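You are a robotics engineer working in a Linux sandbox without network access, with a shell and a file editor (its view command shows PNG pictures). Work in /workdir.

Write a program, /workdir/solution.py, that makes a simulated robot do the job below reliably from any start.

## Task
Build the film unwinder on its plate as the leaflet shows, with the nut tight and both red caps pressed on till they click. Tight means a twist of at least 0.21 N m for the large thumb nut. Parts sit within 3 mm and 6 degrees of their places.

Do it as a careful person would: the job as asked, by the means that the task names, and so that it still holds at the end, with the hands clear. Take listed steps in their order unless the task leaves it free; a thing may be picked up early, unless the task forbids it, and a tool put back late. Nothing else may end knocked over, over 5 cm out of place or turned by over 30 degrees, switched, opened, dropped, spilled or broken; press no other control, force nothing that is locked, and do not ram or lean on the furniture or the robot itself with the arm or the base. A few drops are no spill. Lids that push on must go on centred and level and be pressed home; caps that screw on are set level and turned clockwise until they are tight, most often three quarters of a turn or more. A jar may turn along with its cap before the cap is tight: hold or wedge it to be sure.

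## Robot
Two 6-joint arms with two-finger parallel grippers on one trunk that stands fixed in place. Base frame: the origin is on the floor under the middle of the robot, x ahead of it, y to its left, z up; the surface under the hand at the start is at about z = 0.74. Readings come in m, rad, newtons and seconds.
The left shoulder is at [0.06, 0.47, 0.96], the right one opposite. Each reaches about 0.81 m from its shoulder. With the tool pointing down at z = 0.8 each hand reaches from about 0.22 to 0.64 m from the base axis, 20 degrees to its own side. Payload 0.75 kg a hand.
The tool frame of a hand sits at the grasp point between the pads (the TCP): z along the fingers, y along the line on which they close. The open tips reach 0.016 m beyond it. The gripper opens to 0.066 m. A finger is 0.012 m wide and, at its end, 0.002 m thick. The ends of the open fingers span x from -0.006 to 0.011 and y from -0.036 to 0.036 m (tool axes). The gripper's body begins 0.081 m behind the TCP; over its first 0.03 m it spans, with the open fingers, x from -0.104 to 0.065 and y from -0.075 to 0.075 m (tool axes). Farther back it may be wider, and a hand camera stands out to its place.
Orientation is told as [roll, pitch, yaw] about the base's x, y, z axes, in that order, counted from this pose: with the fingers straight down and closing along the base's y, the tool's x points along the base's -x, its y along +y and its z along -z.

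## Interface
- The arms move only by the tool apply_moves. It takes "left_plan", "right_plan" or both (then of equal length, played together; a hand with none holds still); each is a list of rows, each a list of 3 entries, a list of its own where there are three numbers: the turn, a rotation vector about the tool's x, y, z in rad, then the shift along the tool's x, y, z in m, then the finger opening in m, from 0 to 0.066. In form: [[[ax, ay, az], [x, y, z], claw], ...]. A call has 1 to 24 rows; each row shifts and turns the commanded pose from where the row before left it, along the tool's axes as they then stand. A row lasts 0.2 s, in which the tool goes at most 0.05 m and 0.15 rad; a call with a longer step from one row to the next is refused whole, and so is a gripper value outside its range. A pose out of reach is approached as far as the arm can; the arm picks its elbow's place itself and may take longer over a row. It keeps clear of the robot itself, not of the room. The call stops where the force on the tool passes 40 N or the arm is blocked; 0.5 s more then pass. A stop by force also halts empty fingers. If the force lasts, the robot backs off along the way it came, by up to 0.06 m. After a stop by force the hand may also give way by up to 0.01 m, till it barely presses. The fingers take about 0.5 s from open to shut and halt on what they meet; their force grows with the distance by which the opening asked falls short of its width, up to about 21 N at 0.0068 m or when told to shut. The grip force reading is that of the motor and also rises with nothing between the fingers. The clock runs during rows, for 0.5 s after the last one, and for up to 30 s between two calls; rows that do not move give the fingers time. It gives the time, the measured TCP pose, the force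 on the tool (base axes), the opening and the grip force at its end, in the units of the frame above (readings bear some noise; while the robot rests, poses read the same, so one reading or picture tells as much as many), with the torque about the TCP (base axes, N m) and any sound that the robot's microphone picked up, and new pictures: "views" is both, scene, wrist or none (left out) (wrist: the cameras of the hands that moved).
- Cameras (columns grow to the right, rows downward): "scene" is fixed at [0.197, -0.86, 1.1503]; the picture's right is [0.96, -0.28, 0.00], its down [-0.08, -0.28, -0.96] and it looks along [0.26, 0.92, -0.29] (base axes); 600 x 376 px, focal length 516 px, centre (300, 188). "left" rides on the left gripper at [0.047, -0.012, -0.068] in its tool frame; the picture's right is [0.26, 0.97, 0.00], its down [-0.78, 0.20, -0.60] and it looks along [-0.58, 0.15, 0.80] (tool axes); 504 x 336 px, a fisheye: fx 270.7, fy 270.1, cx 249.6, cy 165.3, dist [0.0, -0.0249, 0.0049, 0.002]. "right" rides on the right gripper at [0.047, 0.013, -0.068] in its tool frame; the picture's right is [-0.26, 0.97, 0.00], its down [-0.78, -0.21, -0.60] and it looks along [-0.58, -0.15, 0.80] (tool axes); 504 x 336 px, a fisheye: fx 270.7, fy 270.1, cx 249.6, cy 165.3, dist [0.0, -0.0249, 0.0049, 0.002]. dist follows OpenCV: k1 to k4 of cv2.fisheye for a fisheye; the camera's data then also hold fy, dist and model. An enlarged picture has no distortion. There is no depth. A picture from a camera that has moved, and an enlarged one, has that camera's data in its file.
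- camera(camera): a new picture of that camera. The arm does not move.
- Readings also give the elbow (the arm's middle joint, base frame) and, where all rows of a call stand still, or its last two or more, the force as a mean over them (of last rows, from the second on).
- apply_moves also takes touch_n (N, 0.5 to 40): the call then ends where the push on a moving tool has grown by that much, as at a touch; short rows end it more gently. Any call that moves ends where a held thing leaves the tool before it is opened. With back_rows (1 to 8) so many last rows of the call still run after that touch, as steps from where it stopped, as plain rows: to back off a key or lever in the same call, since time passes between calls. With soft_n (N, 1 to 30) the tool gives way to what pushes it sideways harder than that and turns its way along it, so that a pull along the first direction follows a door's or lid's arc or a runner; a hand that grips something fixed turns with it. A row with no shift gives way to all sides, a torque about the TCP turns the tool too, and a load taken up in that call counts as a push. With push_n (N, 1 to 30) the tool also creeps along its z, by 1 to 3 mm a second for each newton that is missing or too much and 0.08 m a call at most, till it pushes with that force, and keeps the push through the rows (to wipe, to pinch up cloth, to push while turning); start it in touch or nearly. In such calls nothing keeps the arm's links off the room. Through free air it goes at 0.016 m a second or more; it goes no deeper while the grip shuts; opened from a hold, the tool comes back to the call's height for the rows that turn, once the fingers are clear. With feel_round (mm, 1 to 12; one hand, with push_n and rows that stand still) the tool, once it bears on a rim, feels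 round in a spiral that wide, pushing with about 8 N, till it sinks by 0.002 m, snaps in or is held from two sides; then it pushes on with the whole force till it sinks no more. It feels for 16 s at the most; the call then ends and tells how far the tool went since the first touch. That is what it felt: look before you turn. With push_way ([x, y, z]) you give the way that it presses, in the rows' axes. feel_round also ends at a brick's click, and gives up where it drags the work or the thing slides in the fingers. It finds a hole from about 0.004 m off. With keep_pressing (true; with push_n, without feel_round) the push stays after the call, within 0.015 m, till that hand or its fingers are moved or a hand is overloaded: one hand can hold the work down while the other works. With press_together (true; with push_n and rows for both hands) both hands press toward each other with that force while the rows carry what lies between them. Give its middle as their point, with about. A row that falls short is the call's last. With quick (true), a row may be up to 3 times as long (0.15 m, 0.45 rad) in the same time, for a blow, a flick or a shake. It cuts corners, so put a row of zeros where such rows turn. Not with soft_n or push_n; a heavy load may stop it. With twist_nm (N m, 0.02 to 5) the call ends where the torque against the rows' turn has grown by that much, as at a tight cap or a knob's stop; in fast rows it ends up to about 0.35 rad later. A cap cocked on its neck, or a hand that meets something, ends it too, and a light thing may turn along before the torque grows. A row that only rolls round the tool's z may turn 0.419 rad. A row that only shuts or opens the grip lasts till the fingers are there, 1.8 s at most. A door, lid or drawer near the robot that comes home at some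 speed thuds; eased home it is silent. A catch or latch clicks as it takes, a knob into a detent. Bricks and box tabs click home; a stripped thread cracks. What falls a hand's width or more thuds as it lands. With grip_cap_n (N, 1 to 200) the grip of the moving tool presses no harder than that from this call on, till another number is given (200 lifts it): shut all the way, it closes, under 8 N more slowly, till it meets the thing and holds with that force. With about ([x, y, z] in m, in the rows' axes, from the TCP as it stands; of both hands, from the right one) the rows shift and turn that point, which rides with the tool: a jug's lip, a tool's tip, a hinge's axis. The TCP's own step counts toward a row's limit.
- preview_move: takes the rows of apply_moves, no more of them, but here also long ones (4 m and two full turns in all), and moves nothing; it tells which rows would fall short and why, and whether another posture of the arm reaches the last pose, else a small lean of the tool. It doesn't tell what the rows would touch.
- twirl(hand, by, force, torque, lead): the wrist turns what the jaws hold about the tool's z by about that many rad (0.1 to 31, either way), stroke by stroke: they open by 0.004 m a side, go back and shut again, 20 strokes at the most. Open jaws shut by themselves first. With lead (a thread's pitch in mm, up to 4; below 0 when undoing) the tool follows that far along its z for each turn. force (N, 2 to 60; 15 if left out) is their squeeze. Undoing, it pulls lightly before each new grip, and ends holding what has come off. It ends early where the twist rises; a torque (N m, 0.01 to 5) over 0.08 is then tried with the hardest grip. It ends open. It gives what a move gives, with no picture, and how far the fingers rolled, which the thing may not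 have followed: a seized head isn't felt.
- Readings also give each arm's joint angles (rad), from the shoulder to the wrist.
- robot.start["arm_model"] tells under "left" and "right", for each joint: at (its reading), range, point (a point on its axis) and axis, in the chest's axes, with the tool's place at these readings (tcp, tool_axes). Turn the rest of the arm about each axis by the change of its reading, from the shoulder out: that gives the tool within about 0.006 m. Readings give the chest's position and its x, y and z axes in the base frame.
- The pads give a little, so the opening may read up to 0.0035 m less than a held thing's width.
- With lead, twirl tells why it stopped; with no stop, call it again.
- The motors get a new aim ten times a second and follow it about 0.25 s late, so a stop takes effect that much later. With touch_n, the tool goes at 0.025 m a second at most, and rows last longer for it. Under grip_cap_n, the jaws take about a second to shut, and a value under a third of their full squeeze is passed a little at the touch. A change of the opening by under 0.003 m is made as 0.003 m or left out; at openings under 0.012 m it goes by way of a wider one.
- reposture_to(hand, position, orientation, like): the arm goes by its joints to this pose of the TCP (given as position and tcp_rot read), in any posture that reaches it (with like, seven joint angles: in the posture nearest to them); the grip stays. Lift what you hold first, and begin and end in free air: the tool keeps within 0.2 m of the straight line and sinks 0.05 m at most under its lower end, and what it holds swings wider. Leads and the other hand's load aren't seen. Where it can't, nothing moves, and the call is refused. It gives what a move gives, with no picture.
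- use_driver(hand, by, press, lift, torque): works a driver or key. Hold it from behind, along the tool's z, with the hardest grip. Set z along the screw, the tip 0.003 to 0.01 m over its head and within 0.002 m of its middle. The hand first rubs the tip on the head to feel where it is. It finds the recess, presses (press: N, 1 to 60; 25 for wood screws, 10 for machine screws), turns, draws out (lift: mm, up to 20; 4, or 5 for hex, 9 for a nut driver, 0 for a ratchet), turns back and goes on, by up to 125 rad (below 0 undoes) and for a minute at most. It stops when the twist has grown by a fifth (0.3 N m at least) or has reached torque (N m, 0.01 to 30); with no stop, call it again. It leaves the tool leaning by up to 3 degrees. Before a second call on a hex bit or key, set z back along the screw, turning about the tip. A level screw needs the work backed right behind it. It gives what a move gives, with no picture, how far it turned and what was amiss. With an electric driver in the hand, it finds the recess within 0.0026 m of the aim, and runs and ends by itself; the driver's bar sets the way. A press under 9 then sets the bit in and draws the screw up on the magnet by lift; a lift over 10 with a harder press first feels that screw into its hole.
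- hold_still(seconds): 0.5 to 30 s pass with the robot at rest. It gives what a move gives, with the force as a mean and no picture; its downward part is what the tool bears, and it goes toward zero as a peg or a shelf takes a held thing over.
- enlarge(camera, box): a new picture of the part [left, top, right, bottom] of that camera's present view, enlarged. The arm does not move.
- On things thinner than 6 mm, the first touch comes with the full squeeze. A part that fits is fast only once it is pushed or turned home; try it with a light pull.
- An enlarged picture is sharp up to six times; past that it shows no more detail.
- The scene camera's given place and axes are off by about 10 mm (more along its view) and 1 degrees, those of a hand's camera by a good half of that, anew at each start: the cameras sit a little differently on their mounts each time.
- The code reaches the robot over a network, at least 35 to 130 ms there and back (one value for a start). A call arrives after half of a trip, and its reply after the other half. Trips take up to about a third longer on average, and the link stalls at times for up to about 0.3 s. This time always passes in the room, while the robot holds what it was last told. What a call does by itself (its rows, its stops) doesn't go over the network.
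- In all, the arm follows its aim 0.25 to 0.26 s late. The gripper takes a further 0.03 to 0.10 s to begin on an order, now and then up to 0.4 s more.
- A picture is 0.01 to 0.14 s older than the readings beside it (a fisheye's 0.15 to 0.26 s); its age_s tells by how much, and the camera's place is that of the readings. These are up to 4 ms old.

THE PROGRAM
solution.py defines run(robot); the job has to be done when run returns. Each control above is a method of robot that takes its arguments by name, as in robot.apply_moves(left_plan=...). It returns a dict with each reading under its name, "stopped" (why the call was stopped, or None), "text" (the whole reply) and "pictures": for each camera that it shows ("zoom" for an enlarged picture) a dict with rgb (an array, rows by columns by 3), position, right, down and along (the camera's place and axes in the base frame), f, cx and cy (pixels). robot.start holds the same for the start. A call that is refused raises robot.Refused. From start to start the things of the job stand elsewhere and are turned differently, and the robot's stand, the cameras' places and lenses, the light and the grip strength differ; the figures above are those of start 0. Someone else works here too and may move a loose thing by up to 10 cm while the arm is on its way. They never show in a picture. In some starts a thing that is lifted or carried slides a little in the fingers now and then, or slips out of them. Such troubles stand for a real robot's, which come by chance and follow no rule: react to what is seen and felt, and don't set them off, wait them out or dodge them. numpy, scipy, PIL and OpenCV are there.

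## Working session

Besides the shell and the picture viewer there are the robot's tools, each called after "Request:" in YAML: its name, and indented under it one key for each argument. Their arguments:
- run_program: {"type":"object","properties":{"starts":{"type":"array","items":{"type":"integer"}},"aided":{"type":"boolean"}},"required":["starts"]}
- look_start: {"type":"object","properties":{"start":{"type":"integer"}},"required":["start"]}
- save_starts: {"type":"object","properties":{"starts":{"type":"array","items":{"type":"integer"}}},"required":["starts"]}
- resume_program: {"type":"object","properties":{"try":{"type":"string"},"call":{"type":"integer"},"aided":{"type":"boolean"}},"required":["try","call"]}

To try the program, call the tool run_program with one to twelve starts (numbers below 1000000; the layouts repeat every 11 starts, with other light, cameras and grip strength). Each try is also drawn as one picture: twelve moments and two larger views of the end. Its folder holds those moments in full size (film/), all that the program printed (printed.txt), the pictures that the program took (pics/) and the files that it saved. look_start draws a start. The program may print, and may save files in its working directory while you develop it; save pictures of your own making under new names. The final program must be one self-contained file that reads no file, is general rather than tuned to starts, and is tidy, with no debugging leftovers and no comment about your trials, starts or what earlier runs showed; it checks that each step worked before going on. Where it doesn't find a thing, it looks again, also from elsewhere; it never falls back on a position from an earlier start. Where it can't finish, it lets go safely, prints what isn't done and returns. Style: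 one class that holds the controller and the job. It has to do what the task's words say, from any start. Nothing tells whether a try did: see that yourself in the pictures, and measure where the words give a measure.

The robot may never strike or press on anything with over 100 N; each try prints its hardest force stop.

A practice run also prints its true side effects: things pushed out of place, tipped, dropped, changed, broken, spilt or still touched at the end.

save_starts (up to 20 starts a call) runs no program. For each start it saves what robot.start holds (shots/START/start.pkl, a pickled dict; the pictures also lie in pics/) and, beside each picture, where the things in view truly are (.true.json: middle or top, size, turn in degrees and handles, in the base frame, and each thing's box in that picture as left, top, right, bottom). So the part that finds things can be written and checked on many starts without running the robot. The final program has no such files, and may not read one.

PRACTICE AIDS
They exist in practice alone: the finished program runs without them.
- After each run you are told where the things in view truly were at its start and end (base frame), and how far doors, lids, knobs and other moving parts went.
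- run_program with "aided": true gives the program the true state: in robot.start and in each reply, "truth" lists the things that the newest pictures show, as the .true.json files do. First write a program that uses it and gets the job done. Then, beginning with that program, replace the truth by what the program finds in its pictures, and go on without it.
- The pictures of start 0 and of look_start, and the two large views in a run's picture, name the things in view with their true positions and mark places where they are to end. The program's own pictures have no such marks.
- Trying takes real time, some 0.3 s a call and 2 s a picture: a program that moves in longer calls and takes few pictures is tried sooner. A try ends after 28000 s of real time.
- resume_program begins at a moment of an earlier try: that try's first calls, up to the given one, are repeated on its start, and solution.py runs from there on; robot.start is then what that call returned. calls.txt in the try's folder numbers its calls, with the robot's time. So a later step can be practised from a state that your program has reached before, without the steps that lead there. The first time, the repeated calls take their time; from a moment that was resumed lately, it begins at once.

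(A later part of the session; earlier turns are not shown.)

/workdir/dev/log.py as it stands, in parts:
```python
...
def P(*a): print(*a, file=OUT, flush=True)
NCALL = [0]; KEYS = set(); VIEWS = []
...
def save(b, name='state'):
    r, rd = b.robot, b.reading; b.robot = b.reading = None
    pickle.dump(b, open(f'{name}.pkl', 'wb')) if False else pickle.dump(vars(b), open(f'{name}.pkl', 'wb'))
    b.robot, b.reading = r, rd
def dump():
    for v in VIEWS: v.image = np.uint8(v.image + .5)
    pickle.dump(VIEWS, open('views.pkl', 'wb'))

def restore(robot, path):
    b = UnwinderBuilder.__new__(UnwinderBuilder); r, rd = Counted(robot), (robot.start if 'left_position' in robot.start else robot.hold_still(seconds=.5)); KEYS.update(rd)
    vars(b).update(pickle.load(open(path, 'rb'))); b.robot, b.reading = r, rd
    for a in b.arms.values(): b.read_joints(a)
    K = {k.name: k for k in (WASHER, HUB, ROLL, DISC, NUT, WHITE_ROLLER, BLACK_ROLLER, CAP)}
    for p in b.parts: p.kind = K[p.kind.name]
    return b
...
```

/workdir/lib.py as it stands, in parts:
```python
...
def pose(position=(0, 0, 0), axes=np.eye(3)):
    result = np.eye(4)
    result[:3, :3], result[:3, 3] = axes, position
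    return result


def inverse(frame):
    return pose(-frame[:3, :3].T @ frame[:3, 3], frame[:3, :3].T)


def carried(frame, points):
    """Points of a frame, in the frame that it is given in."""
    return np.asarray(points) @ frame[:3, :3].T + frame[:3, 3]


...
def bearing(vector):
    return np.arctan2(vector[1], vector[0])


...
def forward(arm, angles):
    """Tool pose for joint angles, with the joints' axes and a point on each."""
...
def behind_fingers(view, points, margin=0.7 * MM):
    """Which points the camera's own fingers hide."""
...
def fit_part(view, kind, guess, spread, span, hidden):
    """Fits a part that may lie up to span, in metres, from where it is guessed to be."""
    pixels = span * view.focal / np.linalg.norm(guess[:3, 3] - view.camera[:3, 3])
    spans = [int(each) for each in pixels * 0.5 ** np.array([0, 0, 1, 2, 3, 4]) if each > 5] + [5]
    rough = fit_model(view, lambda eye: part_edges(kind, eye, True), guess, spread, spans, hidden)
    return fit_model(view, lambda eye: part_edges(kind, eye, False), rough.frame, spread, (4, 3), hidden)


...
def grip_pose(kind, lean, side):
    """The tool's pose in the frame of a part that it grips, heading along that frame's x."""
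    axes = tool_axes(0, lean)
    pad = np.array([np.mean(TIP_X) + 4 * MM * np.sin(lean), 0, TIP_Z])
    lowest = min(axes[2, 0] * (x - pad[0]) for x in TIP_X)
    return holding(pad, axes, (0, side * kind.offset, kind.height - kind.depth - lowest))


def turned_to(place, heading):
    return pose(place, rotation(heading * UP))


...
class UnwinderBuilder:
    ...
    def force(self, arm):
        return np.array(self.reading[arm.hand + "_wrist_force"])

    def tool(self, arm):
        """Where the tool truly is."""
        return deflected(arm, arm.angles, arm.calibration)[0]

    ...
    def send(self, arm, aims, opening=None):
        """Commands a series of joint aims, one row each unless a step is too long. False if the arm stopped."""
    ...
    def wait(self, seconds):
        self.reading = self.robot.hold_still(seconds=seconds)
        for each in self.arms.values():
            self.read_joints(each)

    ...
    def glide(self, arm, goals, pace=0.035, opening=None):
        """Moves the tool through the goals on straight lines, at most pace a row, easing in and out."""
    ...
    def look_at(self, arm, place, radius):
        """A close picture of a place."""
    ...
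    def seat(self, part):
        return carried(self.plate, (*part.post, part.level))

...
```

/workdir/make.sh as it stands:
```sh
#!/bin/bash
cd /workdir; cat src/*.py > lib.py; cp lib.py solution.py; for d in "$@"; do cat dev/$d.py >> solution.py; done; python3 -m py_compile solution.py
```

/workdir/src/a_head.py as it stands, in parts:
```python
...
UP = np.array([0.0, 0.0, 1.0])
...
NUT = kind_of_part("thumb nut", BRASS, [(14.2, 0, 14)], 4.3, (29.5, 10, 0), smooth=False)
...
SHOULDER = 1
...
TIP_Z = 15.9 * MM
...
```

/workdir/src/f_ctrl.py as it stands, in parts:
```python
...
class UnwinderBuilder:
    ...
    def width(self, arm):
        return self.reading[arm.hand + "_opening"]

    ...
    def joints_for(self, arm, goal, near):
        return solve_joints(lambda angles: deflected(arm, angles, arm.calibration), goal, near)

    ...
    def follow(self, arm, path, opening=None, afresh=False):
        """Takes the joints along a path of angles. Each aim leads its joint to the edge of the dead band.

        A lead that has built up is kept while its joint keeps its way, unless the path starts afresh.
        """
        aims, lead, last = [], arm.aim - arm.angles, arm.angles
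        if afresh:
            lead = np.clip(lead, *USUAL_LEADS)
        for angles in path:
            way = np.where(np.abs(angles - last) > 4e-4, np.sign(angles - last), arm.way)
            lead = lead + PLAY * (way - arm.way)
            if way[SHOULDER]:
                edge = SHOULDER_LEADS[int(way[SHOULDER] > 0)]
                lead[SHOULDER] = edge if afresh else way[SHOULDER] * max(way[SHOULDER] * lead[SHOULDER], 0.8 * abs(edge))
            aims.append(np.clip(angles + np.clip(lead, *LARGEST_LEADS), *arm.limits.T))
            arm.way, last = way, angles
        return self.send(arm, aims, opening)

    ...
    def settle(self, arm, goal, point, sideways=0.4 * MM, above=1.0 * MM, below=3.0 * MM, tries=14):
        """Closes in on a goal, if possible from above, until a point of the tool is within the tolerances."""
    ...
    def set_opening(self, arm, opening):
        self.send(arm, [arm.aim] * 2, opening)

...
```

```bash
cd /workdir && sed -n '/pick /,$p' runs/016_start3/log.txt | cut -c1-200 | head -100
```

```text
[0-18 t=277] pick True width 28.5
1.3499999999999979 0.14999999999999858
      g 19 r miss [-0.4  1.9  3.7  8.4 -2.3 -2.4] way [-1 -1 -1  1  1 -1] [ 1  1 -1  1  1 -1] lead [  1.1 -39.9 -17.3  -3.3  11.6  -3.4] [ 7.2  1.4 -6.   0.7  3.7 -0.5] q3 0.92
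      c 20 ask [-0.3  1.7 -2.2] got [ 0.3  2.  -2.5] at [ 0.6 34.9 76.7] F [2.4 0.4 2.1] lead [ 7.   1.3  9.4  2.2 -5.2  1.6] w 28.5
[19-20 t=280] settle True [-0.6  0.1 -1.7  3.6  0.2 -4.2]
    plate right share 0.92 n 83 moved [ 0.   0.6  0.6  5.4  2.4 -0.3]
    fit thumb nut share 1.00 n 72 moved [-0.   0.5 -0.3 -1.5 -0.9 -0. ] tilt [0.5 6.1]
[22-24 t=283] gauge True 
      c 25 ask [ 0.1 -0.3 -3.1] got [-0.2 -0.1 -2.7] at [-0.3 35.3 72.2] F [1.8 1.4 3.4] lead [-0.2  2.8 12.2  6.6 -9.  -2.2] w 28.5
      c 26 ask [ 0.2 -0.2 -1. ] got [-1.  -0.3 -3.4] at [-1.3 35.  68.8] F [1.5 1.6 3.1] lead [-0.4  4.4  6.4  2.7 -5.1  1.3] w 28.5
      c 29 ask [0.8 1.3 4.1] got [0.4 1.1 0.7] at [-0.6 34.5 65.5] F [ 6.   4.5 -2.7] lead [  0.6 -34.7   7.3   8.6 -13.4  -5.8] w 28.3
      c 30 ask [0.5 0.4 3.6] got [0.6 1.1 0.2] at [-0.1 35.6 65.8] F [13.5 12.9 -3.2] lead [  1.3 -40.9   7.1   3.1  -6.9  -1. ] w 28.3
      c 31 ask [ 0.  -0.4  3.4] got [-1.2 -1.1  2.5] at [-1.3 34.4 68.3] F [15.  13.  -3.9] lead [  5.8 -35.8  -5.9  -4.    5.6   7.6] w 28.3
[24-32 t=290] settle True [ 0.5 -0.4 -0.9 -1.1  4.6 -1.6]
      c 33 ask [ 0.2 -0.2 -2.5] got [ 0.6  1.4 -0. ] at [ 0.2 36.9 70.9] F [-5.  -3.8  1.6] lead [-2.7  9.5 -8.3  6.3 -1.8 -2. ] w 28.3
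      c 34 ask [-0.1 -1.  -2.5] got [-0.2 -0.4 -2.5] at [-0.  36.4 68.4] F [-7.5 -5.8  0.4] lead [ -3.2  10.7 -11.3   4.7   8.   -6.9] w 28.3
      c 35 ask [ 0.  -0.7 -2.5] got [ 0.8 -1.  -0.5] at [ 0.7 35.4 67.9] F [-2.6 -1.4  1.9] lead [ -1.7  14.9 -13.3   3.5   9.4  -5. ] w 28.3
      c 36 ask [-0.3 -0.2 -2.5] got [-0.2 -0.6 -3.7] at [ 0.5 34.9 64.2] F [-4.8 -4.1  1.4] lead [ -0.7  12.4 -12.3   2.1   8.6  -2.2] w 28.3
      c 37 ask [-0.2  0.1 -2.5] got [ 0.1 -0.  -0.4] at [ 0.6 34.8 63.8] F [-2.8 -2.6  5.4] lead [-0.2 14.2 -0.7  2.2 -2.  -0.2] w 28.3
      c 38 ask [-0.2  0.1 -2.5] got [ 0.2  0.3 -0. ] at [ 0.8 35.1 63.8] F [-11.3 -11.7   6.6] lead [ 5.3 17.4  1.1 -4.3 -4.8  7. ] w 28.3
[32-39 t=295] lower False [ -1.3  -0.5 -11.9   0.9  -2.7  -3.8]
      c 40 ask [-0.2 -0.1 -5. ] got [ 1.2  1.2 -0.1] at [ 2.5 36.7 63.7] F [1.5 1.6 6.3] lead [ 0.8  9.  13.2 -0.4 -8.2  1.4] w 28.3
      c 41 ask [-1.  -0.7 -5. ] got [ 0.2  0.3 -0.3] at [ 2.8 37.1 63.4] F [ 2.3  2.6 10. ] lead [  2.9  13.1  19.5  -6.3 -12.6   1.3] w 28.3
[39-42 t=298] lower False [ -2.2  -0.9 -11.7  -6.1  -1.7  -0.3]
[18-42 t=298] thread_on False 
    turn 43 [ 1.6 35.  64. ] h 1.15 F [13.8 12.  -1.1] M [-10.  18.   3.] lead [  3.  -35.7  19.6  -0.5  -9.9  -1.2] w 28.3
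    turn 44 [ 0.8 34.4 63.9] h 0.96 F [10.8 11.6  0.7] M [-15.  21.   4.] lead [  5.6 -36.8  22.2  -4.1 -12.7   8.9] w 28.3
    turn 45 [-0.7 34.6 63.2] h 0.75 F [12.2 12.9 -0.8] M [-18.  32.   4.] lead [  4.2 -31.1   8.5  -0.7  -0.7   6.5] w 28.3
    turn 46 [-0.8 34.6 62.8] h 0.55 F [-7.6 -8.  -0.5] M [ 27. -15.   3.] lead [  3.4  11.8 -13.    1.   15.    8.5] w 28.3
    turn 47 [-0.7 34.6 62.9] h 0.35 F [-13.3 -15.4   2.4] M [ 19. -12.   5.] lead [ 3.9  7.1 -0.6 -4.  -2.2  8.2] w 28.3
    turn 48 [-0.7 34.9 62.8] h 0.14 F [-14.4 -17.6   4.4] M [27.  7.  3.] lead [ 2.5  9.8 -5.8 -1.4 -0.  -0.7] w 28.3
    open 49 [ 0.1 35.9 61.6] h 0.14 F [ -7.5 -10.8   0. ] M [13.  0.  4.] lead [ 2.1  1.6  5.9 -0.5 -4.3 -4.8] w 42.3
      g 50 r miss [ 0.2  1.1  3.3  7.1  0.3 -1.3] way [ 1  1 -1 -1  1  1] [-1  1 -1  1  1 -1] lead [ 2.1  1.6  5.9 -0.5 -4.3 -4.8] [ -2.8   3.    3.6   9.1  -2.5 -10.2] q3 0.95
      c 51 ask [0.1 1.  2.7] got [-0.5  1.   1.2] at [-0.7 34.7 60.6] F [-12.6 -10.9  -0.4] lead [-2.3  3.8  2.6  4.9 -2.6 -7.5] w 42.3
      c 52 ask [0.6 0.2 1.7] got [ 0.2  0.1 -0. ] at [-0.5 34.8 60.6] F [-3.3 -1.2  0.4] lead [-2.   4.2 -0.  -1.3  0.1 -6.7] w 42.3
      c 53 ask [0.4 0.1 1.7] got [ 1.2 -0.7  1.3] at [ 0.6 34.1 61.8] F [-13.4 -12.4   0.5] lead [-2.2  2.4  6.7  6.  -6.6 -7.3] w 42.3
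[50-53 t=311] settle True [ -0.6   0.9   0.9  10.3  -2.5 -13. ]
    back 53 [ 0.6 34.1 61.8] h 1.36 F [-13.4 -12.4   0.5] M [ 23. -15. -12.] lead [-2.2  2.4  6.7  6.  -6.6 -7.3] w 42.3
    fit thumb nut share 0.97 n 70 moved [-1.2  1.1  0.9  8.6 -2.8 -0. ] tilt [1.  0.6]
[53-55 t=312] gauge True 
    seen 55 [-0.5 35.2 62.7] h 1.37 F [-12.3 -10.5   0.6] M [ 21. -15. -15.] lead [-1.9  1.6  8.1  5.5 -7.8 -5. ] w 42.3
    shut 56 [-1.9 36.1 62.7] h 1.37 F [-8.8 -6.6  3.3] M [ 9. -7. -3.] lead [-4.2  2.4  6.7  4.4 -8.  -6.5] w 29.0
    turn 57 [-1.5 36.4 62.8] h 1.16 F [11.4 11.   2.4] M [-21.  27.  12.] lead [  1.  -26.1  12.  -10.2 -11.1  11.4] w 29.2
    turn 58 [-0.9 36.7 62.6] h 0.94 F [10.  13.6  1.1] M [-15.  31.   7.] lead [ -3.2 -27.6  12.5  -5.7  -8.3   0. ] w 29.0
    turn 59 [-0.5 36.7 62.5] h 0.75 F [10.1 13.5  1.6] M [-18.  27.   6.] lead [ -5.6 -26.7  10.1  -6.   -1.2   1.8] w 29.0
    turn 60 [ 0.  36.6 62.3] h 0.56 F [-9.1 -5.1 -0.4] M [ 13. -18.   2.] lead [-6.3  4.3  3.6 -9.   8.4 11.7] w 29.0
    turn 61 [ 0.1 36.3 62.5] h 0.35 F [-5.9 -3.2  0.3] M [ 29. -15.   5.] lead [-8.2  5.8  3.4 -6.2 13.3  7. ] w 29.0
    turn 62 [ 0.4 36.2 62.4] h 0.15 F [-3.2  0.3  0.2] M [ 29. -21.   6.] lead [-8.9  8.2 -2.3 -5.4 24.8  4. ] w 29.2
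    open 63 [ 2.2 30.3 61.9] h 0.13 F [ -9.6 -10.    0.7] M [ 28. -19.   4.] lead [-3.   8.1 -2.3  1.5  9.4 -5.5] w 42.6
      g 64 r miss [-1.5  2.5  0.9  2.5 -5.8  3.8] way [ 1  1 -1 -1  1  1] [-1  1 -1  1  1 -1] lead [-3.   8.1 -2.3  1.5  9.4 -5.5] [-2.   4.1  0.9  3.4 -0.6 -9.6] q3 0.93
      c 65 ask [-1.1  2.   0. ] got [ 0.4  1.6 -0.7] at [ 1.8 34.1 60.7] F [-4.5 -5.2  1.6] lead [ 4.9  0.5  7.9 -1.7 -8.1 -2.5] w 42.1
      c 67 ask [0.4 0.9 3.9] got [-2.  -1.  -6.9] at [-2.5 32.8 50.4] F [14.  13.3 -3.1] lead [  4.5 -41.6  13.   -0.4  -8.5   4.6] w 42.1
      c 68 ask [2.  1.8 9.5] got [0.2 0.7 4.6] at [-2.3 33.5 55. ] F [ 7.7  5.9 -5.2] lead [  2.5 -48.7  10.7   3.6  -8.3  -0.3] w 42.1
      c 69 ask [1.8 1.2 5.8] got [2.9 2.8 8.9] at [ 0.6 36.3 64. ] F [ 3.8  3.5 -4.5] lead [ -2.8 -47.9  10.8   8.3 -10.6  -6. ] w 42.1
[64-69 t=329] settle False [-0.6 -1.3 -1.7 -2.5  2.   5. ]
    back 69 [ 0.6 36.3 64. ] h 1.34 F [ 3.8  3.5 -4.5] M [ 3. -9. -2.] lead [ -2.8 -47.9  10.8   8.3 -10.6  -6. ] w 42.1
    fit thumb nut share 0.96 n 69 moved [-1.6 -1.1 -2.8 -4.6  3.   0. ] tilt [ 1.3 -0.6]
[69-71 t=330] gauge True 
    seen 71 [-0.5 35.1 62.9] h 1.35 F [ 2.9  4.3 -4.3] M [-2.  0.  1.] lead [ -1.4 -44.8  10.3   5.6 -11.5  -2.9] w 42.1
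    shut 72 [-2.7 37.1 62.8] h 1.35 F [11.4 12.2 -0.4] M [-20.  30.   9.] lead [ -5.  -42.5   4.5   1.3  -5.8  -3.4] w 28.8
    turn 73 [-2.2 37.4 62.8] h 1.16 F [13.1 15.3 -0.6] M [ 6. 39.  9.] lead [ -4.4 -45.9  20.   -7.3 -13.    2.4] w 28.8
    turn 74 [-1.3 37.7 63. ] h 0.95 F [14.3 18.8 -0.3] M [ 1. 26.  5.] lead [ -9.6 -42.8  13.9  -5.4  -1.6  -6.9] w 28.8
    turn 75 [-0.8 37.5 63.1] h 0.76 F [ 4.7 11.2 -5.6] M [ 52. -26.  -3.] lead [-12.3 -43.7  15.5  -9.5   7.9   2.6] w 28.8
    turn 76 [-0.8 37.4 62.7] h 0.55 F [-9.2 -3.4 -0.6] M [ 55. -18.   5.] lead [-14.9   0.3  17.2 -12.4   3.6  -1.6] w 28.3
    turn 77 [-0.2 37.4 62.8] h 0.36 F [-5.8  0.9 -0.6] M [62. -5.  5.] lead [-17.3   5.9  16.2 -12.9  12.5   0.9] w 28.3
    turn 78 [ 0.2 37.1 62.6] h 0.16 F [-2.7  4.  -1. ] M [ 51. -37.   5.] lead [-17.5   6.1  15.  -17.6  22.6   7.3] w 28.3
    open 79 [ 2.1 30.5 61.4] h 0.14 F [-2.8  2.4  2.9] M [ 40. -15.   3.] lead [-11.9   2.7  19.3  -7.5   1.3  -4.9] w 43.2
      g 80 r miss [-0.3  7.   5.5 17.4 -8.5  4.6] way [ 1  1 -1 -1  1  1] [-1  1 -1  1  1 -1] lead [-11.9   2.7  19.3  -7.5   1.3  -4.9] [ -1.7   7.2  -1.6   3.9  -1.3 -10.2] q3 0.94
      c 81 ask [-0.1  5.9  4.4] got [0.9 5.9 3.4] at [ 1.1 33.6 60.5] F [-5.4 -4.9  1.6] lead [  3.1  -0.    9.4   6.3 -12.   -5.2] w 42.3
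      c 82 ask [-0.8  1.1  1.7] got [-1.9 -0.  -3.4] at [-0.8 33.6 57.1] F [12.1 10.4 -2.2] lead [  3.5 -32.5  11.1   5.3  -7.   -3. ] w 42.3
      c 83 ask [0.7 1.1 4.4] got [-1.4  1.2  0. ] at [-2.2 34.8 57.2] F [ 3.3  2.6 -4.8] lead [  0.5 -37.8  -0.5   7.6   0.6  -9.4] w 42.3
      c 84 ask [1.7 0.2 4.4] got [ 1.4 -0.6  2.6] at [-0.8 34.2 59.8] F [ 5.5  4.7 -3.9] lead [ -2.5 -40.9   0.1   4.6  -1.8  -3.6] w 42.3
      c 85 ask [0.6 0.6 2.3] got [ 0.2 -0.5  0.4] at [-0.6 33.7 60.2] F [ 0.2  1.9 -6.3] lead [ -1.6 -42.4  -2.8   4.5  -2.    2.2] w 42.3
[80-85 t=347] settle False [ 0.6  1.3  2.4  2.9 -4.6 -3.9]
    back 85 [-0.6 33.7 60.2] h 1.35 F [ 0.2  1.9 -6.3] M [ 11. -26.  -3.] lead [ -1.6 -42.4  -2.8   4.5  -2.    2.2] w 42.3
    fit thumb nut share 0.94 n 68 moved [-0.1  1.2  1.6  0.2 -4.2 -0. ] tilt [1.3 0.1]
[85-87 t=348] gauge True 
    seen 87 [-0.3 35.2 62.5] h 1.35 F [ 0.4  0.8 -5.9] M [ 11. -23.   0.] lead [ -1.  -42.3  -0.9   3.   -2.6   3.2] w 42.3
    shut 88 [-3.1 36.8 63. ] h 1.36 F [10.1 10.4  0.1] M [-25.  22.  13.] lead [ -4.7 -41.4  -0.9  -1.4  -7.2   3.4] w 28.3
    turn 89 [-2.4 37.5 62.9] h 1.15 F [11.2 11.8 -0.1] M [ 6. 51.  6.] lead [ -5.8 -44.6  14.2  -5.1 -19.3  -5.9] w 28.3
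    turn 90 [-1.8 37.9 62.8] h 0.96 F [10.  13.9  0. ] M [-14.  49.   7.] lead [-10.7 -44.2  12.5  -6.8 -13.1  -4.8] w 28.3
    turn 91 [-1.  38.1 62.8] h 0.76 F [ 8.7 14.7 -1.1] M [ 6.  4. -3.] lead [-14.3 -45.   13.7 -10.4  -6.5   3.3] w 28.3
    turn 92 [-0.6 38.  62.6] h 0.56 F [-6.4  0.9 -0.6] M [ 15. -23.   5.] lead [-17.    9.1  -3.9 -13.6  18.3  10.6] w 28.3
    turn 93 [-0.  37.8 62.6] h 0.35 F [-4.6  3.1 -0.4] M [ 36. -42.   4.] lead [-19.4   8.4  -3.7 -15.   28.4   8.7] w 28.3
    turn 94 [ 0.7 37.5 62.7] h 0.15 F [-2.4  5.   0.3] M [ 38. -15.  10.] lead [-20.8   5.7   1.5 -15.3  34.3   5.5] w 28.3
   !! 95 apply_moves {'right hand out of reach, approached as far as the arm can': "row 1 (row 1: the arm can't take that pose from this posture; short by 0.0 m and 0.052 rad)"} None
    open 95 [ 0.8 38.  62.4] h 0.15 F [5.7 6.2 0.4] M [-15.   7.   0.] lead [0. 0. 0. 0. 0. 0.] w 42.3
      g 96 r miss [-3.5 16.2  6.1 -4.2 -5.6 -6. ] way [0 0 0 0 0 0] [-1  1 -1  1  1 -1] lead [0. 0. 0. 0. 0. 0.] [ 26.4  34.  -78.  -19.5  40.   47.6] q3 1.00
      c 97 ask [-2.7 12.9  4.8] got [-4.1  5.8 -1.8] at [-0.6 24.6 54.6] F [-11.8 -10.9   0.3] lead [ 37.1  39.7 -92.  -24.   53.   56.1] w 42.3
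      c 98 ask [0.5 8.3 6.3] got [-3.1  0.1 -3.6] at [-3.7 24.7 51. ] F [-12.4 -11.1   1.5] lead [ 33.6  36.3 -81.9 -15.8  47.7  50.9] w 42.3
      c 99 ask [3.  8.2 9.1] got [-1.8  1.6 -0.5] at [-5.5 26.3 50.5] F [-1.6 -2.8  1. ] lead [ 32.3  32.8 -82.2  -9.7  43.6  47.5] w 42.3
      c 100 ask [4.4 6.9 9.5] got [-0.   0.2  0.5] at [-5.5 26.5 51. ] F [-6.1 -6.8  1.2] lead [ 33.1  34.1 -90.1  -9.9  47.5  44.7] w 42.3
      c 101 ask [4.4 6.7 9.1] got [-0.8  1.3  0.1] at [-6.3 27.8 51. ] F [-7.5 -7.5  0. ] lead [ 32.3  33.1 -86.4 -14.9  49.2  51.8] w 42.3
[96-101 t=364] settle False [  6.3   7.2  11.3  19.1 -25.3  -4.8]
    back 101 [-6.3 27.8 51. ] h 1.36 F [-7.5 -7.5  0. ] M [  9. -24.  -2.] lead [ 32.3  33.1 -86.4 -14.9  49.2  51.8] w 42.3
    fit thumb nut share 0.15 n 11 moved [ 0.5  1.9  2.  -1.  -0.8 -0. ] tilt [26.3 19.6]
[101-103 t=365] gauge False 
    seen 103 [-6.3 28.  51.1] h 1.36 F [-7.2 -6.7 -0.5] M [  9. -18.  -7.] lead [ 32.1  32.4 -84.8 -14.9  48.   52.4] w 42.3
    shut 104 [-5.8 27.3 51.6] h 1.35 F [-1.8 -2.3  2.9] M [-20.   2.   2.] lead [ 33.   32.1 -82.4 -13.   44.6  50.8] w 26.5
    turn 105 [-6.9 28.6 51.5] h 1.15 F [2.6 1.4 0.7] M [-10.  56.  14.] lead [ 32.8 -14.1 -79.9 -25.1  13.1  57.5] w 26.5
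```

```bash
cd /workdir && cat > dev/j3.py <<'E'
def run(robot):
    b = restore(robot, '/workdir/runs/012_start3/after262.pkl')
    arm = b.arms['right']
    g = turned_to(carried(b.plate, (0, .035, .11)), 1.35) @ grip_pose(NUT, .3, 0)
    b.glide(arm, [g])
    def step(d, n=1):
        q = arm.angles.copy(); p = b.tool(arm)[:3, 3]
        b.send(arm, [arm.aim + np.array(d) * 1e-3 * (k + 1) / n for k in range(n)]); q1 = arm.angles.copy(); p1 = b.tool(arm)[:3, 3]; b.wait(.7)
        P(d, n, 'dq', (q1 - q) * 1e3, 'later', (arm.angles - q1) * 1e3, 'dp', (p1 - p) * 1e3, 'lead', (arm.aim - arm.angles) * 1e3, b.force(arm))
    for n in (1, 3):
        for d in (5, 5, 5, -35, -5, -5, -5, 35, 5, 5): step([0, d, 0, 0, 0, 0], n)
    for d in (8, 8, -8, -8, -8, -8, 8, 8, 8): step([0, 0, d, 0, 0, 0])
    for d in (-35, -8, -8): step([0, d, 0, 0, 0, 0])
    for d in (8, 8, -8, -8, -8, -8, 8, 8, 8): step([0, 0, d, 0, 0, 0])
    for i in range(14):
        aim = arm.aim + np.array([0, .017, -.04, 0, .02, 0]); ok = b.send(arm, [aim]); t, a, p = forward(arm, arm.angles)
        P(aim * 1e3, arm.angles * 1e3, np.linalg.norm(p[4] - arm.shoulder) * 1e3, t[:3, 3] * 1e3)
        if not ok: break
E
./make.sh log j3
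```

```text
(no output)
```

Request:
resume_program:
  try: "012_start3"
  call: 262

```text
start 3: the program ran to its end; ended at 365 s after 97 calls; force stops 0; side effects: none; picture: runs/017_start3/film.png
truly, at the start (base frame, m): brake washer middle [0.608, -0.057, 0.744], turned 115.0 degrees; roll hub middle [0.324, -0.199, 0.756], turned -88.0 degrees; guard film roll middle [0.321, 0.086, 0.755], turned -180.0 degrees; clamp disc middle [0.291, -0.048, 0.747], turned 150.0 degrees; black guide roller middle [0.466, -0.212, 0.762], turned -1.0 degrees; white guide roller middle [0.606, -0.289, 0.762], turned 0.0 degrees; large thumb nut middle [0.592, -0.167, 0.747], turned -163.0 degrees; red end cap middle [0.55, 0.15, 0.747], turned 108.0 degrees; red end cap middle [0.507, 0.143, 0.747], turned 77.0 degrees; yellow lead middle [0.326, 0.229, 0.743]; yellow plug middle [0.451, 0.207, 0.746], turned 90.0 degrees; yellow plug middle [0.451, 0.251, 0.746], turned 90.0 degrees; red tape gun middle [0.409, -0.371, 0.769], turned 10.0 degrees; blue lead middle [0.326, 0.317, 0.743]; blue plug middle [0.451, 0.295, 0.746], turned 90.0 degrees; blue plug middle [0.451, 0.339, 0.746], turned 90.0 degrees
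truly, at the end (base frame, m): roll hub middle [0.48, -0.019, 0.772], turned -154.0 degrees; guard film roll middle [0.48, -0.019, 0.774], turned 161.0 degrees; clamp disc middle [0.48, -0.02, 0.796], turned 132.0 degrees; black guide roller middle [0.466, -0.212, 0.762], turned -1.0 degrees; white guide roller middle [0.606, -0.289, 0.762], turned 0.0 degrees; large thumb nut middle [0.592, -0.167, 0.747], turned -163.0 degrees; red end cap middle [0.55, 0.15, 0.747], turned 108.0 degrees; red end cap middle [0.507, 0.143, 0.747], turned 77.0 degrees; blue lead middle [0.326, 0.317, 0.743]; red lead middle [0.326, 0.405, 0.743]; yellow plug middle [0.451, 0.207, 0.746], turned 90.0 degrees; yellow lead middle [0.326, 0.229, 0.743]; unwinder leaflet middle [0.76, -0.117, 0.873], turned -92.0 degrees; yellow plug middle [0.451, 0.251, 0.746], turned 90.0 degrees; blue plug middle [0.451, 0.339, 0.746], turned 90.0 degrees; red plug middle [0.451, 0.383, 0.746], turned 90.0 degrees
```

```bash
cd /workdir && cat runs/017_start3/log.txt | cut -c1-220
```

```text
      g 1 r miss [ 1.6 -2.4  2.  -2.1 -0.9 -4. ] way [-1 -1 -1 -1  1  1] [-1 -1 -1  1  1 -1] lead [  0.1 -35.3  -9.7   3.9  -0.1  -2.5] [ -3.9 -37.8  -5.9   5.4   4.3  -6.3] q3 0.88
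[0, 5, 0, 0, 0, 0] 1 dq [-0.7 -0.9 -8.7 -0.5  5.7 -0.3] later [-1.2 -1.9 -2.7  1.1  3.1 -2.5] dp [1.  0.4 3.3] lead [ -2.  -30.1   5.6   4.8  -4.5  -3.6] [ 0.8  0.7 -2.7]
[0, 5, 0, 0, 0, 0] 1 dq [-0.5  1.1  4.4  1.3 -4.7 -4. ] later [-0.3 -0.8  1.1  0.1 -0.3 -0.4] dp [-0.  -0.2 -1.9] lead [ -1.3 -25.4   0.1   3.4   0.5   0.8] [11.7 10.7 -0.1]
[0, 5, 0, 0, 0, 0] 1 dq [-0.3  0.4 -3.3 -0.1  5.7  0.4] later [ 0.1 -1.6  1.7  0.4 -2.6  0.9] dp [-0.2 -0.3  0.6] lead [ -1.1 -19.3   1.7   3.1  -2.6  -0.5] [-6.7 -5.  -3. ]
[0, -35, 0, 0, 0, 0] 1 dq [  0.4 -12.5   2.   -1.4   0.5  -0.5] later [-1.1 -4.8  0.5  1.8 -0.7  2. ] dp [0.3 0.2 6.9] lead [ -0.4 -36.9  -0.8   2.6  -2.5  -2. ] [12.1 11.3 -1.6]
[0, -5, 0, 0, 0, 0] 1 dq [ 0.5 -6.1  0.1 -0.4 -3.5 -0.8] later [-0.7 -1.6  2.2  1.7 -1.9 -1.4] dp [0.6 0.8 3.9] lead [ -0.2 -34.2  -3.1   1.3   2.8   0.2] [14.3 12.4 -0.9]
[0, -5, 0, 0, 0, 0] 1 dq [-0.1  0.2 -1.4 -0.1  1.2  0.2] later [ 0.3 -1.6  1.3 -1.7 -1.1  1.1] dp [ 0.1 -0.   0.3] lead [ -0.4 -37.9  -3.    3.1   2.8  -1.1] [ 8.6  8.  -3.1]
[0, -5, 0, 0, 0, 0] 1 dq [ 0.2 -2.7 -1.2  0.3  7.  -1. ] later [-0.5 -3.7  0.1  0.8 -2.3 -1.8] dp [-0.9 -0.4  1.7] lead [ -0.2 -36.5  -1.8   2.   -1.9   1.7] [12.3 11.2 -1.2]
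[0, 35, 0, 0, 0, 0] 1 dq [ 0.  -0.7  6.9 -1.3 -7.5  4.7] later [ 0.9  0.2 -4.4 -4.6  6.2  6.3] dp [ 0.2 -0.3 -1.7] lead [-1.1 -1.1 -4.4  7.8 -0.5 -9.3] [-9.  -9.3 -3.1]
[0, 5, 0, 0, 0, 0] 1 dq [-0.3  0.3 -0.5  1.5 -1.3 -0.8] later [ 0.4  0.5  0.1 -0.1 -0.6  0.3] dp [0.2 0.3 0.1] lead [-1.2  3.1 -4.   6.3  1.4 -8.8] [-1.  -1.2  2.2]
[0, 5, 0, 0, 0, 0] 1 dq [-0.1  3.  -1.4  2.2 -1.4 -5. ] later [-0.4  5.1 -6.8  2.1  6.1 -1.9] dp [ 0.1  0.5 -1.2] lead [-0.6 -0.   4.1  2.1 -3.3 -1.9] [-11.8 -11.2  -1.4]
[0, 5, 0, 0, 0, 0] 3 dq [ 0.1  0.6  2.7 -0.2 -1.  -3.4] later [-0.8  1.4  2.8  2.6 -2.2 -3.6] dp [-0.3 -0.3 -1.3] lead [ 0.1  2.9 -1.3 -0.3  0.   5.1] [3.2 4.  3.4]
[0, 5, 0, 0, 0, 0] 3 dq [ 0.7  1.   1.2 -2.7  3.6  5.8] later [-0.3  0.1  0.4  0.1 -0.5 -0.4] dp [-0.8 -0.7 -1.4] lead [-0.4  6.8 -2.9  2.2 -3.1 -0.3] [-3.1 -0.9  2.6]
[0, 5, 0, 0, 0, 0] 3 dq [ -0.7   0.6   8.    2.1 -10.2  -4.3] later [-0.2  0.7 -1.5  1.   5.7 -0.4] dp [ 0.2 -0.1 -2.6] lead [ 0.5 10.4 -9.5 -0.8  1.4  4.4] [-11.   -8.9  -1.2]
[0, -35, 0, 0, 0, 0] 3 dq [ -0.1  -0.6 -11.3  -1.9   5.5  -0.4] later [-0.7 -0.1 -5.3 -0.4  4.   0.7] dp [1.4 0.8 4. ] lead [  1.3 -24.    7.1   1.5  -8.1   4.2] [-3.9 -3.5 -3.9]
[0, -5, 0, 0, 0, 0] 3 dq [ -0.4  -1.4  10.7  -0.3 -10.1  -0.4] later [-0.1 -0.4  0.4  0.   0.  -0.1] dp [ 0.  -0.6 -2.4] lead [  1.9 -27.1  -4.    1.8   2.    4.7] [12.3 10.9  0.4]
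[0, -5, 0, 0, 0, 0] 3 dq [-0.6 -0.4 -0.6  1.4  3.6  2.8] later [ 0.8 -0.7 -1.4 -1.3 -0.2  1.7] dp [-0.3 -0.4  0.3] lead [  1.8 -31.   -2.    1.7  -1.4   0.2] [-0.9 -0.8 -3.1]
[0, -5, 0, 0, 0, 0] 3 dq [-0.1  0.8 -3.2 -0.2  2.3  0.5] later [-0.4 -1.8  2.1  1.1 -2.2 -1.8] dp [0.2 0.1 0.5] lead [  2.2 -35.1  -1.    0.8  -1.6   1.5] [ 5.7  5.5 -2.5]
[0, 35, 0, 0, 0, 0] 3 dq [-0.3  0.7 10.1 -0.5 -2.3 -0.7] later [ 1.1 -1.5 -2.5 -1.8 -1.3  2.6] dp [-1.1 -1.5 -3.8] lead [ 1.5  0.7 -8.5  3.1  2.  -0.4] [3.9 2.5 1.7]
[0, 5, 0, 0, 0, 0] 3 dq [ 0.1 -0.3  3.8  1.4 -3.9 -2.2] later [ 0.  0. -0. -0.  0.  0.] dp [-0.2  0.1 -0.9] lead [  1.5   6.  -12.3   1.7   6.    1.8] [-6.1 -5.3 -1.1]
[0, 5, 0, 0, 0, 0] 3 dq [ 0.   0.9 -0.9 -0.   0.1  0. ] later [ 0.1  2.1 -3.2 -1.2  1.6  1.7] dp [ 0.1  0.1 -0.2] lead [ 1.4  8.  -8.2  2.9  4.3  0. ] [2.6 4.  2.3]
[0, 0, 8, 0, 0, 0] 1 dq [ 0.1 -0.  -0.1  1.   5.  -0.4] later [-0.1 -0.1  1.5  0.2 -1.4 -0.5] dp [-0.9 -0.4 -0.2] lead [ 1.4  8.1 -1.6  1.7  0.7  0.9] [ 0.3 -0.9  2. ]
[0, 0, 8, 0, 0, 0] 1 dq [-0.  -0.4 16.5  1.9 -6.  -3.4] later [-0.4  0.5 -2.   0.4  6.  -1.1] dp [-2.1 -1.6 -5.2] lead [ 1.8  8.  -8.1 -0.7  0.7  5.5] [-10.9  -8.7  -1.1]
[0, 0, -8, 0, 0, 0] 1 dq [-0.4  3.1 -8.6  1.7  0.5 -2.6] later [ 0.1 -2.   3.7 -4.2 -2.5  8. ] dp [1.2 1.2 1.2] lead [  2.1   7.  -11.2   1.8   2.7   0.1] [-8.9 -7.8 -1.8]
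[0, 0, -8, 0, 0, 0] 1 dq [ 0.1  1.7 -3.9  0.3  2.6 -1.5] later [-0.5 -1.   2.4  1.8 -2.7 -1.5] dp [0.1 0.3 0.2] lead [  2.6   6.3 -17.7  -0.3   2.8   3.1] [-5.3 -4.4 -0.3]
[0, 0, -8, 0, 0, 0] 1 dq [  0.8   0.8 -10.3  -0.5   2.9   2.2] later [ 0.3 -0.4  0.6 -0.6 -2.1 -0.5] dp [0.9 1.5 3. ] lead [  1.5   5.8 -16.    0.9   2.    1.4] [-7.3 -5.8  0.1]
[0, 0, -8, 0, 0, 0] 1 dq [-0.4  0.4 -9.8 -1.2 -3.2  1.4] later [-0.   0.1  0.4  0.1 -0.6 -0.1] dp [2.4 1.5 3.4] lead [  1.9   5.4 -14.6   2.    5.8   0.2] [1.4 1.7 1.5]
[0, 0, 8, 0, 0, 0] 1 dq [-0.6  0.7  3.4  1.5 -1.8 -2.1] later [ 1.  -1.3  6.5 -2.2 -1.9  1.5] dp [-0.2 -0.4 -1.5] lead [  1.6   5.9 -16.5   2.7   9.5   0.8] [5.7 4.2 3.5]
[0, 0, 8, 0, 0, 0] 1 dq [-0.5  1.5  3.6  1.9  2.9 -2.4] later [ 0.4 -1.5  3.3 -1.2 -0.2  2.3] dp [-1.1 -0.9 -2.3] lead [  1.6   5.9 -15.3   2.1   6.7   0.8] [-6.7 -5.1 -0.3]
[0, 0, 8, 0, 0, 0] 1 dq [-0.7  2.  11.1  2.8 -4.9 -4.7] later [-0.  -0.6  1.7  0.1 -1.1 -0.3] dp [-1.3 -1.2 -4.8] lead [  2.4   4.4 -20.2  -0.9  12.7   5.8] [3.2 2.8 0.2]
[0, -35, 0, 0, 0, 0] 1 dq [ 0.  -1.2  1.4 -1.5  1.3  0.6] later [ 0.   0.7 -7.3 -0.4  6.7  0.7] dp [-0.2 -0.5  0.1] lead [  2.3 -30.1 -14.2   1.    4.8   4.6] [-1.3 -0.4 -4.2]
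[0, -8, 0, 0, 0, 0] 1 dq [ 0.1 -3.3 -2.6 -0.3  0.5 -0.3] later [-0.8 -3.4  1.3  2.  -0.2 -3. ] dp [0.5 0.5 2.9] lead [  3.  -31.4 -13.   -0.6   4.5   7.8] [12.2 11.  -1.1]
[0, -8, 0, 0, 0, 0] 1 dq [  0.1   0.2 -14.4  -0.8  11.6   0.8] later [ 0.2 -2.2 -0.  -0.1 -0.4 -0.2] dp [0.7 0.8 4.3] lead [  2.7 -37.4   1.5   0.2  -6.7   7.3] [-1.1  0.1 -5.2]
[0, 0, 8, 0, 0, 0] 1 dq [-0.5 -1.5 11.6  0.2 -7.9  0.9] later [-0.1 -0.5  0.2  0.   0.3 -0.1] dp [-0.5 -1.  -2.8] lead [  3.3 -35.5  -2.4   0.1   0.9   6.4] [13.4 13.3 -0.3]
[0, 0, 8, 0, 0, 0] 1 dq [-0.1 -2.  10.9  1.  -1.8 -1.6] later [-0.1 -1.2  1.5  0.1 -0.3 -0.2] dp [-1.5 -1.3 -2.5] lead [  3.6 -32.3  -6.8  -1.    3.    8.2] [13.4 12.  -0.6]
[0, 0, -8, 0, 0, 0] 1 dq [  0.7  -0.9 -14.8  -2.7   9.    7.1] later [-0.2 -0.2 -1.4 -0.9  0.9  0.5] dp [1.2 1.2 5.2] lead [  3.1 -31.3   1.4   2.6  -6.8   0.7] [ 5.8  5.6 -1.2]
[0, 0, -8, 0, 0, 0] 1 dq [-0.3 -0.7 -1.   2.3 -0.3  1.1] later [ 0.6 -0.4 -1.4 -0.4  0.2  1.1] dp [0.1 0.4 0.9] lead [  2.8 -30.2  -4.1   0.7  -6.7  -1.5] [-0.5 -0.4 -4.2]
[0, 0, -8, 0, 0, 0] 1 dq [-0.4 -2.9 -0.6 -3.3 -4.6 -2. ] later [ 0.5 -0.4 -4.6 -0.7 -0.7  1. ] dp [1.5 0.1 2.1] lead [  2.7 -26.9  -7.    4.7  -1.5  -0.5] [-0.9 -1.8 -3.4]
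[0, 0, -8, 0, 0, 0] 1 dq [-0.3  0.7 -3.5  5.1  0.4 -1.6] later [ 0.2  0.2 -2.  -0.3  0.4  0.8] dp [-0.   1.   0.9] lead [  2.8 -27.8  -9.4  -0.   -2.2   0.3] [ 0.4  0.1 -3.4]
[0, 0, 8, 0, 0, 0] 1 dq [-0.3 -0.   3.2  0.3 -5.9 -1.1] later [-0.1  0.1 -1.9 -0.1  1.7  0.3] dp [ 0.5  0.1 -0.8] lead [  3.3 -27.9  -2.8  -0.2   1.9   1.1] [ 3.9  1.9 -4.1]
[0, 0, 8, 0, 0, 0] 1 dq [-0.3 -1.4  3.8 -0.3  1.3 -0.7] later [ 0.3 -0.2 -0.7 -0.2  0.8  0.5] dp [-0.6 -0.8 -0.6] lead [  3.3 -26.4   2.1   0.2  -0.1   1.3] [ 4.4  4.  -1.6]
[0, 0, 8, 0, 0, 0] 1 dq [ 1.1  0.2 10.7 -2.1 -1.1  0.2] later [ 0.2 -0.8  1.2 -0.  -0.4  0.2] dp [-1.8 -1.3 -3.9] lead [  1.9 -25.8  -1.8   2.4   1.3   0.9] [11.8 10.9  0.9]
[ 753.8  789.4  847.7  240.3 1175.7 -737.7] [ 752.   795.1  868.4  237.3 1165.8 -738.4] 571.9283380337498 [480.8 -17.1 914.8]
[ 753.8  806.4  807.7  240.3 1195.7 -737.7] [ 752.   798.6  814.5  236.5 1196.1 -736.7] 577.1069874608829 [484.3 -13.3 930.3]
[ 753.8  823.4  767.7  240.3 1215.7 -737.7] [ 751.8  815.5  774.2  237.3 1218.3 -735.6] 580.6999640199871 [486.3 -10.9 933.1]
[ 753.8  840.4  727.7  240.3 1235.7 -737.7] [ 751.9  834.8  729.6  237.9 1242.4 -733.8] 584.4064246618387 [488.3  -8.3 935.8]
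[ 753.8  857.4  687.7  240.3 1255.7 -737.7] [ 751.6  851.6  690.5  238.6 1258.9 -736.4] 587.4188189140804 [490.7  -5.8 938.5]
[ 753.8  874.4  647.7  240.3 1275.7 -737.7] [ 752.5  870.6  642.8  235.5 1285.6 -734.6] 590.7887721754709 [492.4  -3.7 942.1]
[ 753.8  891.4  607.7  240.3 1295.7 -737.7] [ 752.5  889.   603.   236.5 1304.5 -730.8] 593.3435761793183 [494.   -1.6 943.8]
[ 753.8  908.4  567.7  240.3 1315.7 -737.7] [ 752.6  896.8  584.5  236.5 1312.1 -736.4] 594.4471319608932 [494.9  -0.6 945.1]
[ 753.8  925.4  527.7  240.3 1335.7 -737.7] [ 752.5  913.9  546.3  236.6 1328.  -737.9] 596.5748764885941 [496.7   1.3 947.1]
[ 753.8  942.4  487.7  240.3 1355.7 -737.7] [ 751.6  942.5  481.3  238.4 1364.4 -739.8] 599.6870173792347 [498.2   2.9 950.1]
[ 753.8  959.4  447.7  240.3 1375.7 -737.7] [ 751.9  946.5  465.7  240.2 1369.5 -740.4] 600.3416992605613 [498.6   4.1 953. ]
[ 753.8  976.4  407.7  240.3 1395.7 -737.7] [ 752.1  975.8  405.5  237.4 1403.3 -736.5] 602.5193237544055 [499.6   4.9 953.6]
[ 753.8  993.4  367.7  240.3 1415.7 -737.7] [ 751.9 1017.5  371.3  237.7 1420.4 -737.7] 603.5150822136853 [500.    5.3 937.9]
[ 753.8 1010.4  327.7  240.3 1435.7 -737.7] [ 752.5  999.6  375.   236.1 1415.2 -739.2] 603.4151913555875 [500.5   5.9 948.4]
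```

```bash
cd /workdir
python3 - <<'E'
p='/workdir/src/f_ctrl.py'; s=open(p).read()
s=s.replace('''            way = np.where(np.abs(angles - last) > 4e-4, np.sign(angles - last), arm.way)
''','''            moving = np.abs(angles - last) > 4e-4
            way = np.where(moving, np.sign(angles - last), arm.way)
''').replace("            if way[SHOULDER]:\n","            if moving[SHOULDER]:\n")
open(p,'w').write(s)
E
cat > dev/j2.py <<'E'
def run(robot):
    b = restore(robot, '/workdir/runs/016_start3/after42.pkl')
    try:
        part = b.parts[4]; arm = b.arms['right']; part.frame = b.tool(arm) @ part.held
        grip = grip_pose(NUT, .3, 0); hi, lo = 1.7, -.05; place = b.seat(part) + .007 * UP
        def at(h, dz=0): return turned_to(place + dz * UP, h) @ grip
        def rec(tag):
            f = b.tool(arm) @ inverse(grip); M = np.array(b.reading[arm.hand + '_moment'])
            P('   ', tag, NCALL[0], carried(inverse(b.plate), f[:3, 3]) * 1e3, 'h %.2f' % bearing(f[:3, 0]), 'F', b.force(arm), 'Mz %.2f roll %.2f' % (M[2], -M @ b.tool(arm)[:3, 2]), 'lead', (arm.aim - arm.angles) * 1e3, 'w %.1f' % (b.width(arm) * 1e3))
            return -M @ b.tool(arm)[:3, 2]
        def arc(a, z, dz=0): return b.glide(arm, [at(h, dz) for h in np.linspace(a, z, int(abs(a - z) / .098) + 2)[1:]])
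        h0 = 1.35
        for k in range(30):
            if place[2] - b.seat(part)[2] > .0012:
                arc(h0, lo, -.001); rec('turned')
            else:
                for h in np.arange(h0, lo, -.1)[1:]:
                    b.follow(arm, [b.joints_for(arm, at(h), arm.angles)])
                    if rec('step') > .4: save(b, f'tight{NCALL[0]}'); return
            b.set_opening(arm, .044); rec('open')
            arc(lo, hi); rec('back'); h0 = hi
            b.settle(arm, at(hi), (0, 0, TIP_Z), .0025, .004, .004, 3)
            v = b.look_at(arm, place + .007 * UP, .03)
            f = fit_part(v, NUT, pose(place), [.001, .001, .003, .01, .01, .001], .004, lambda p: behind_fingers(v, p)); P('nut', k, carried(inverse(b.plate), f.frame[:3, 3]) * 1e3)
            place[2] = f.frame[2, 3]
            b.set_opening(arm, .02); rec('shut'); save(b, f'after{NCALL[0]}')
    except Exception: P(traceback.format_exc())
    finally: dump()
E
./make.sh log j2; ls runs/016_start3/*.pkl; sed -n '302,306p' runs/016_start3/calls.txt
```

```text
runs/016_start3/after42.pkl
runs/016_start3/views.pkl
302 296.0 s apply_moves
303 296.8 s apply_moves
304 297.6 s apply_moves
305 298.6 s apply_moves
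306 299.7 s apply_moves
```

Request:
resume_program:
  try: "016_start3"
  call: 304

```text
start 3: the program ran to its end; ended at 655 s after 248 calls; force stops 1, the hardest at 40 N; side effects: uw nut is still touched; picture: runs/018_start3/film.png
truly, at the start (base frame, m): brake washer middle [0.608, -0.057, 0.744], turned 115.0 degrees; roll hub middle [0.324, -0.199, 0.756], turned -88.0 degrees; guard film roll middle [0.321, 0.086, 0.755], turned -180.0 degrees; clamp disc middle [0.291, -0.048, 0.747], turned 150.0 degrees; black guide roller middle [0.466, -0.212, 0.762], turned -1.0 degrees; white guide roller middle [0.606, -0.289, 0.762], turned 0.0 degrees; large thumb nut middle [0.592, -0.167, 0.747], turned -163.0 degrees; red end cap middle [0.55, 0.15, 0.747], turned 108.0 degrees; red end cap middle [0.507, 0.143, 0.747], turned 77.0 degrees; yellow lead middle [0.326, 0.229, 0.743]; yellow plug middle [0.451, 0.207, 0.746], turned 90.0 degrees; yellow plug middle [0.451, 0.251, 0.746], turned 90.0 degrees; red tape gun middle [0.409, -0.371, 0.769], turned 10.0 degrees; blue lead middle [0.326, 0.317, 0.743]; blue plug middle [0.451, 0.295, 0.746], turned 90.0 degrees; blue plug middle [0.451, 0.339, 0.746], turned 90.0 degrees
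truly, at the end (base frame, m): roll hub middle [0.48, -0.019, 0.772], turned -154.0 degrees; guard film roll middle [0.48, -0.019, 0.774], turned 161.0 degrees; clamp disc middle [0.48, -0.02, 0.796], turned 132.0 degrees; black guide roller middle [0.466, -0.212, 0.762], turned -1.0 degrees; white guide roller middle [0.606, -0.289, 0.762], turned 0.0 degrees; large thumb nut middle [0.48, -0.02, 0.81], turned 78.0 degrees; red end cap middle [0.55, 0.15, 0.747], turned 108.0 degrees; red end cap middle [0.507, 0.143, 0.747], turned 77.0 degrees; yellow plug middle [0.451, 0.207, 0.746], turned 90.0 degrees; blue lead middle [0.326, 0.317, 0.743]; red lead middle [0.326, 0.405, 0.743]; yellow plug middle [0.451, 0.251, 0.746], turned 90.0 degrees; unwinder leaflet middle [0.76, -0.117, 0.873], turned -92.0 degrees; yellow lead middle [0.326, 0.229, 0.743]; blue plug middle [0.451, 0.339, 0.746], turned 90.0 degrees; red plug middle [0.451, 0.383, 0.746], turned 90.0 degrees
```

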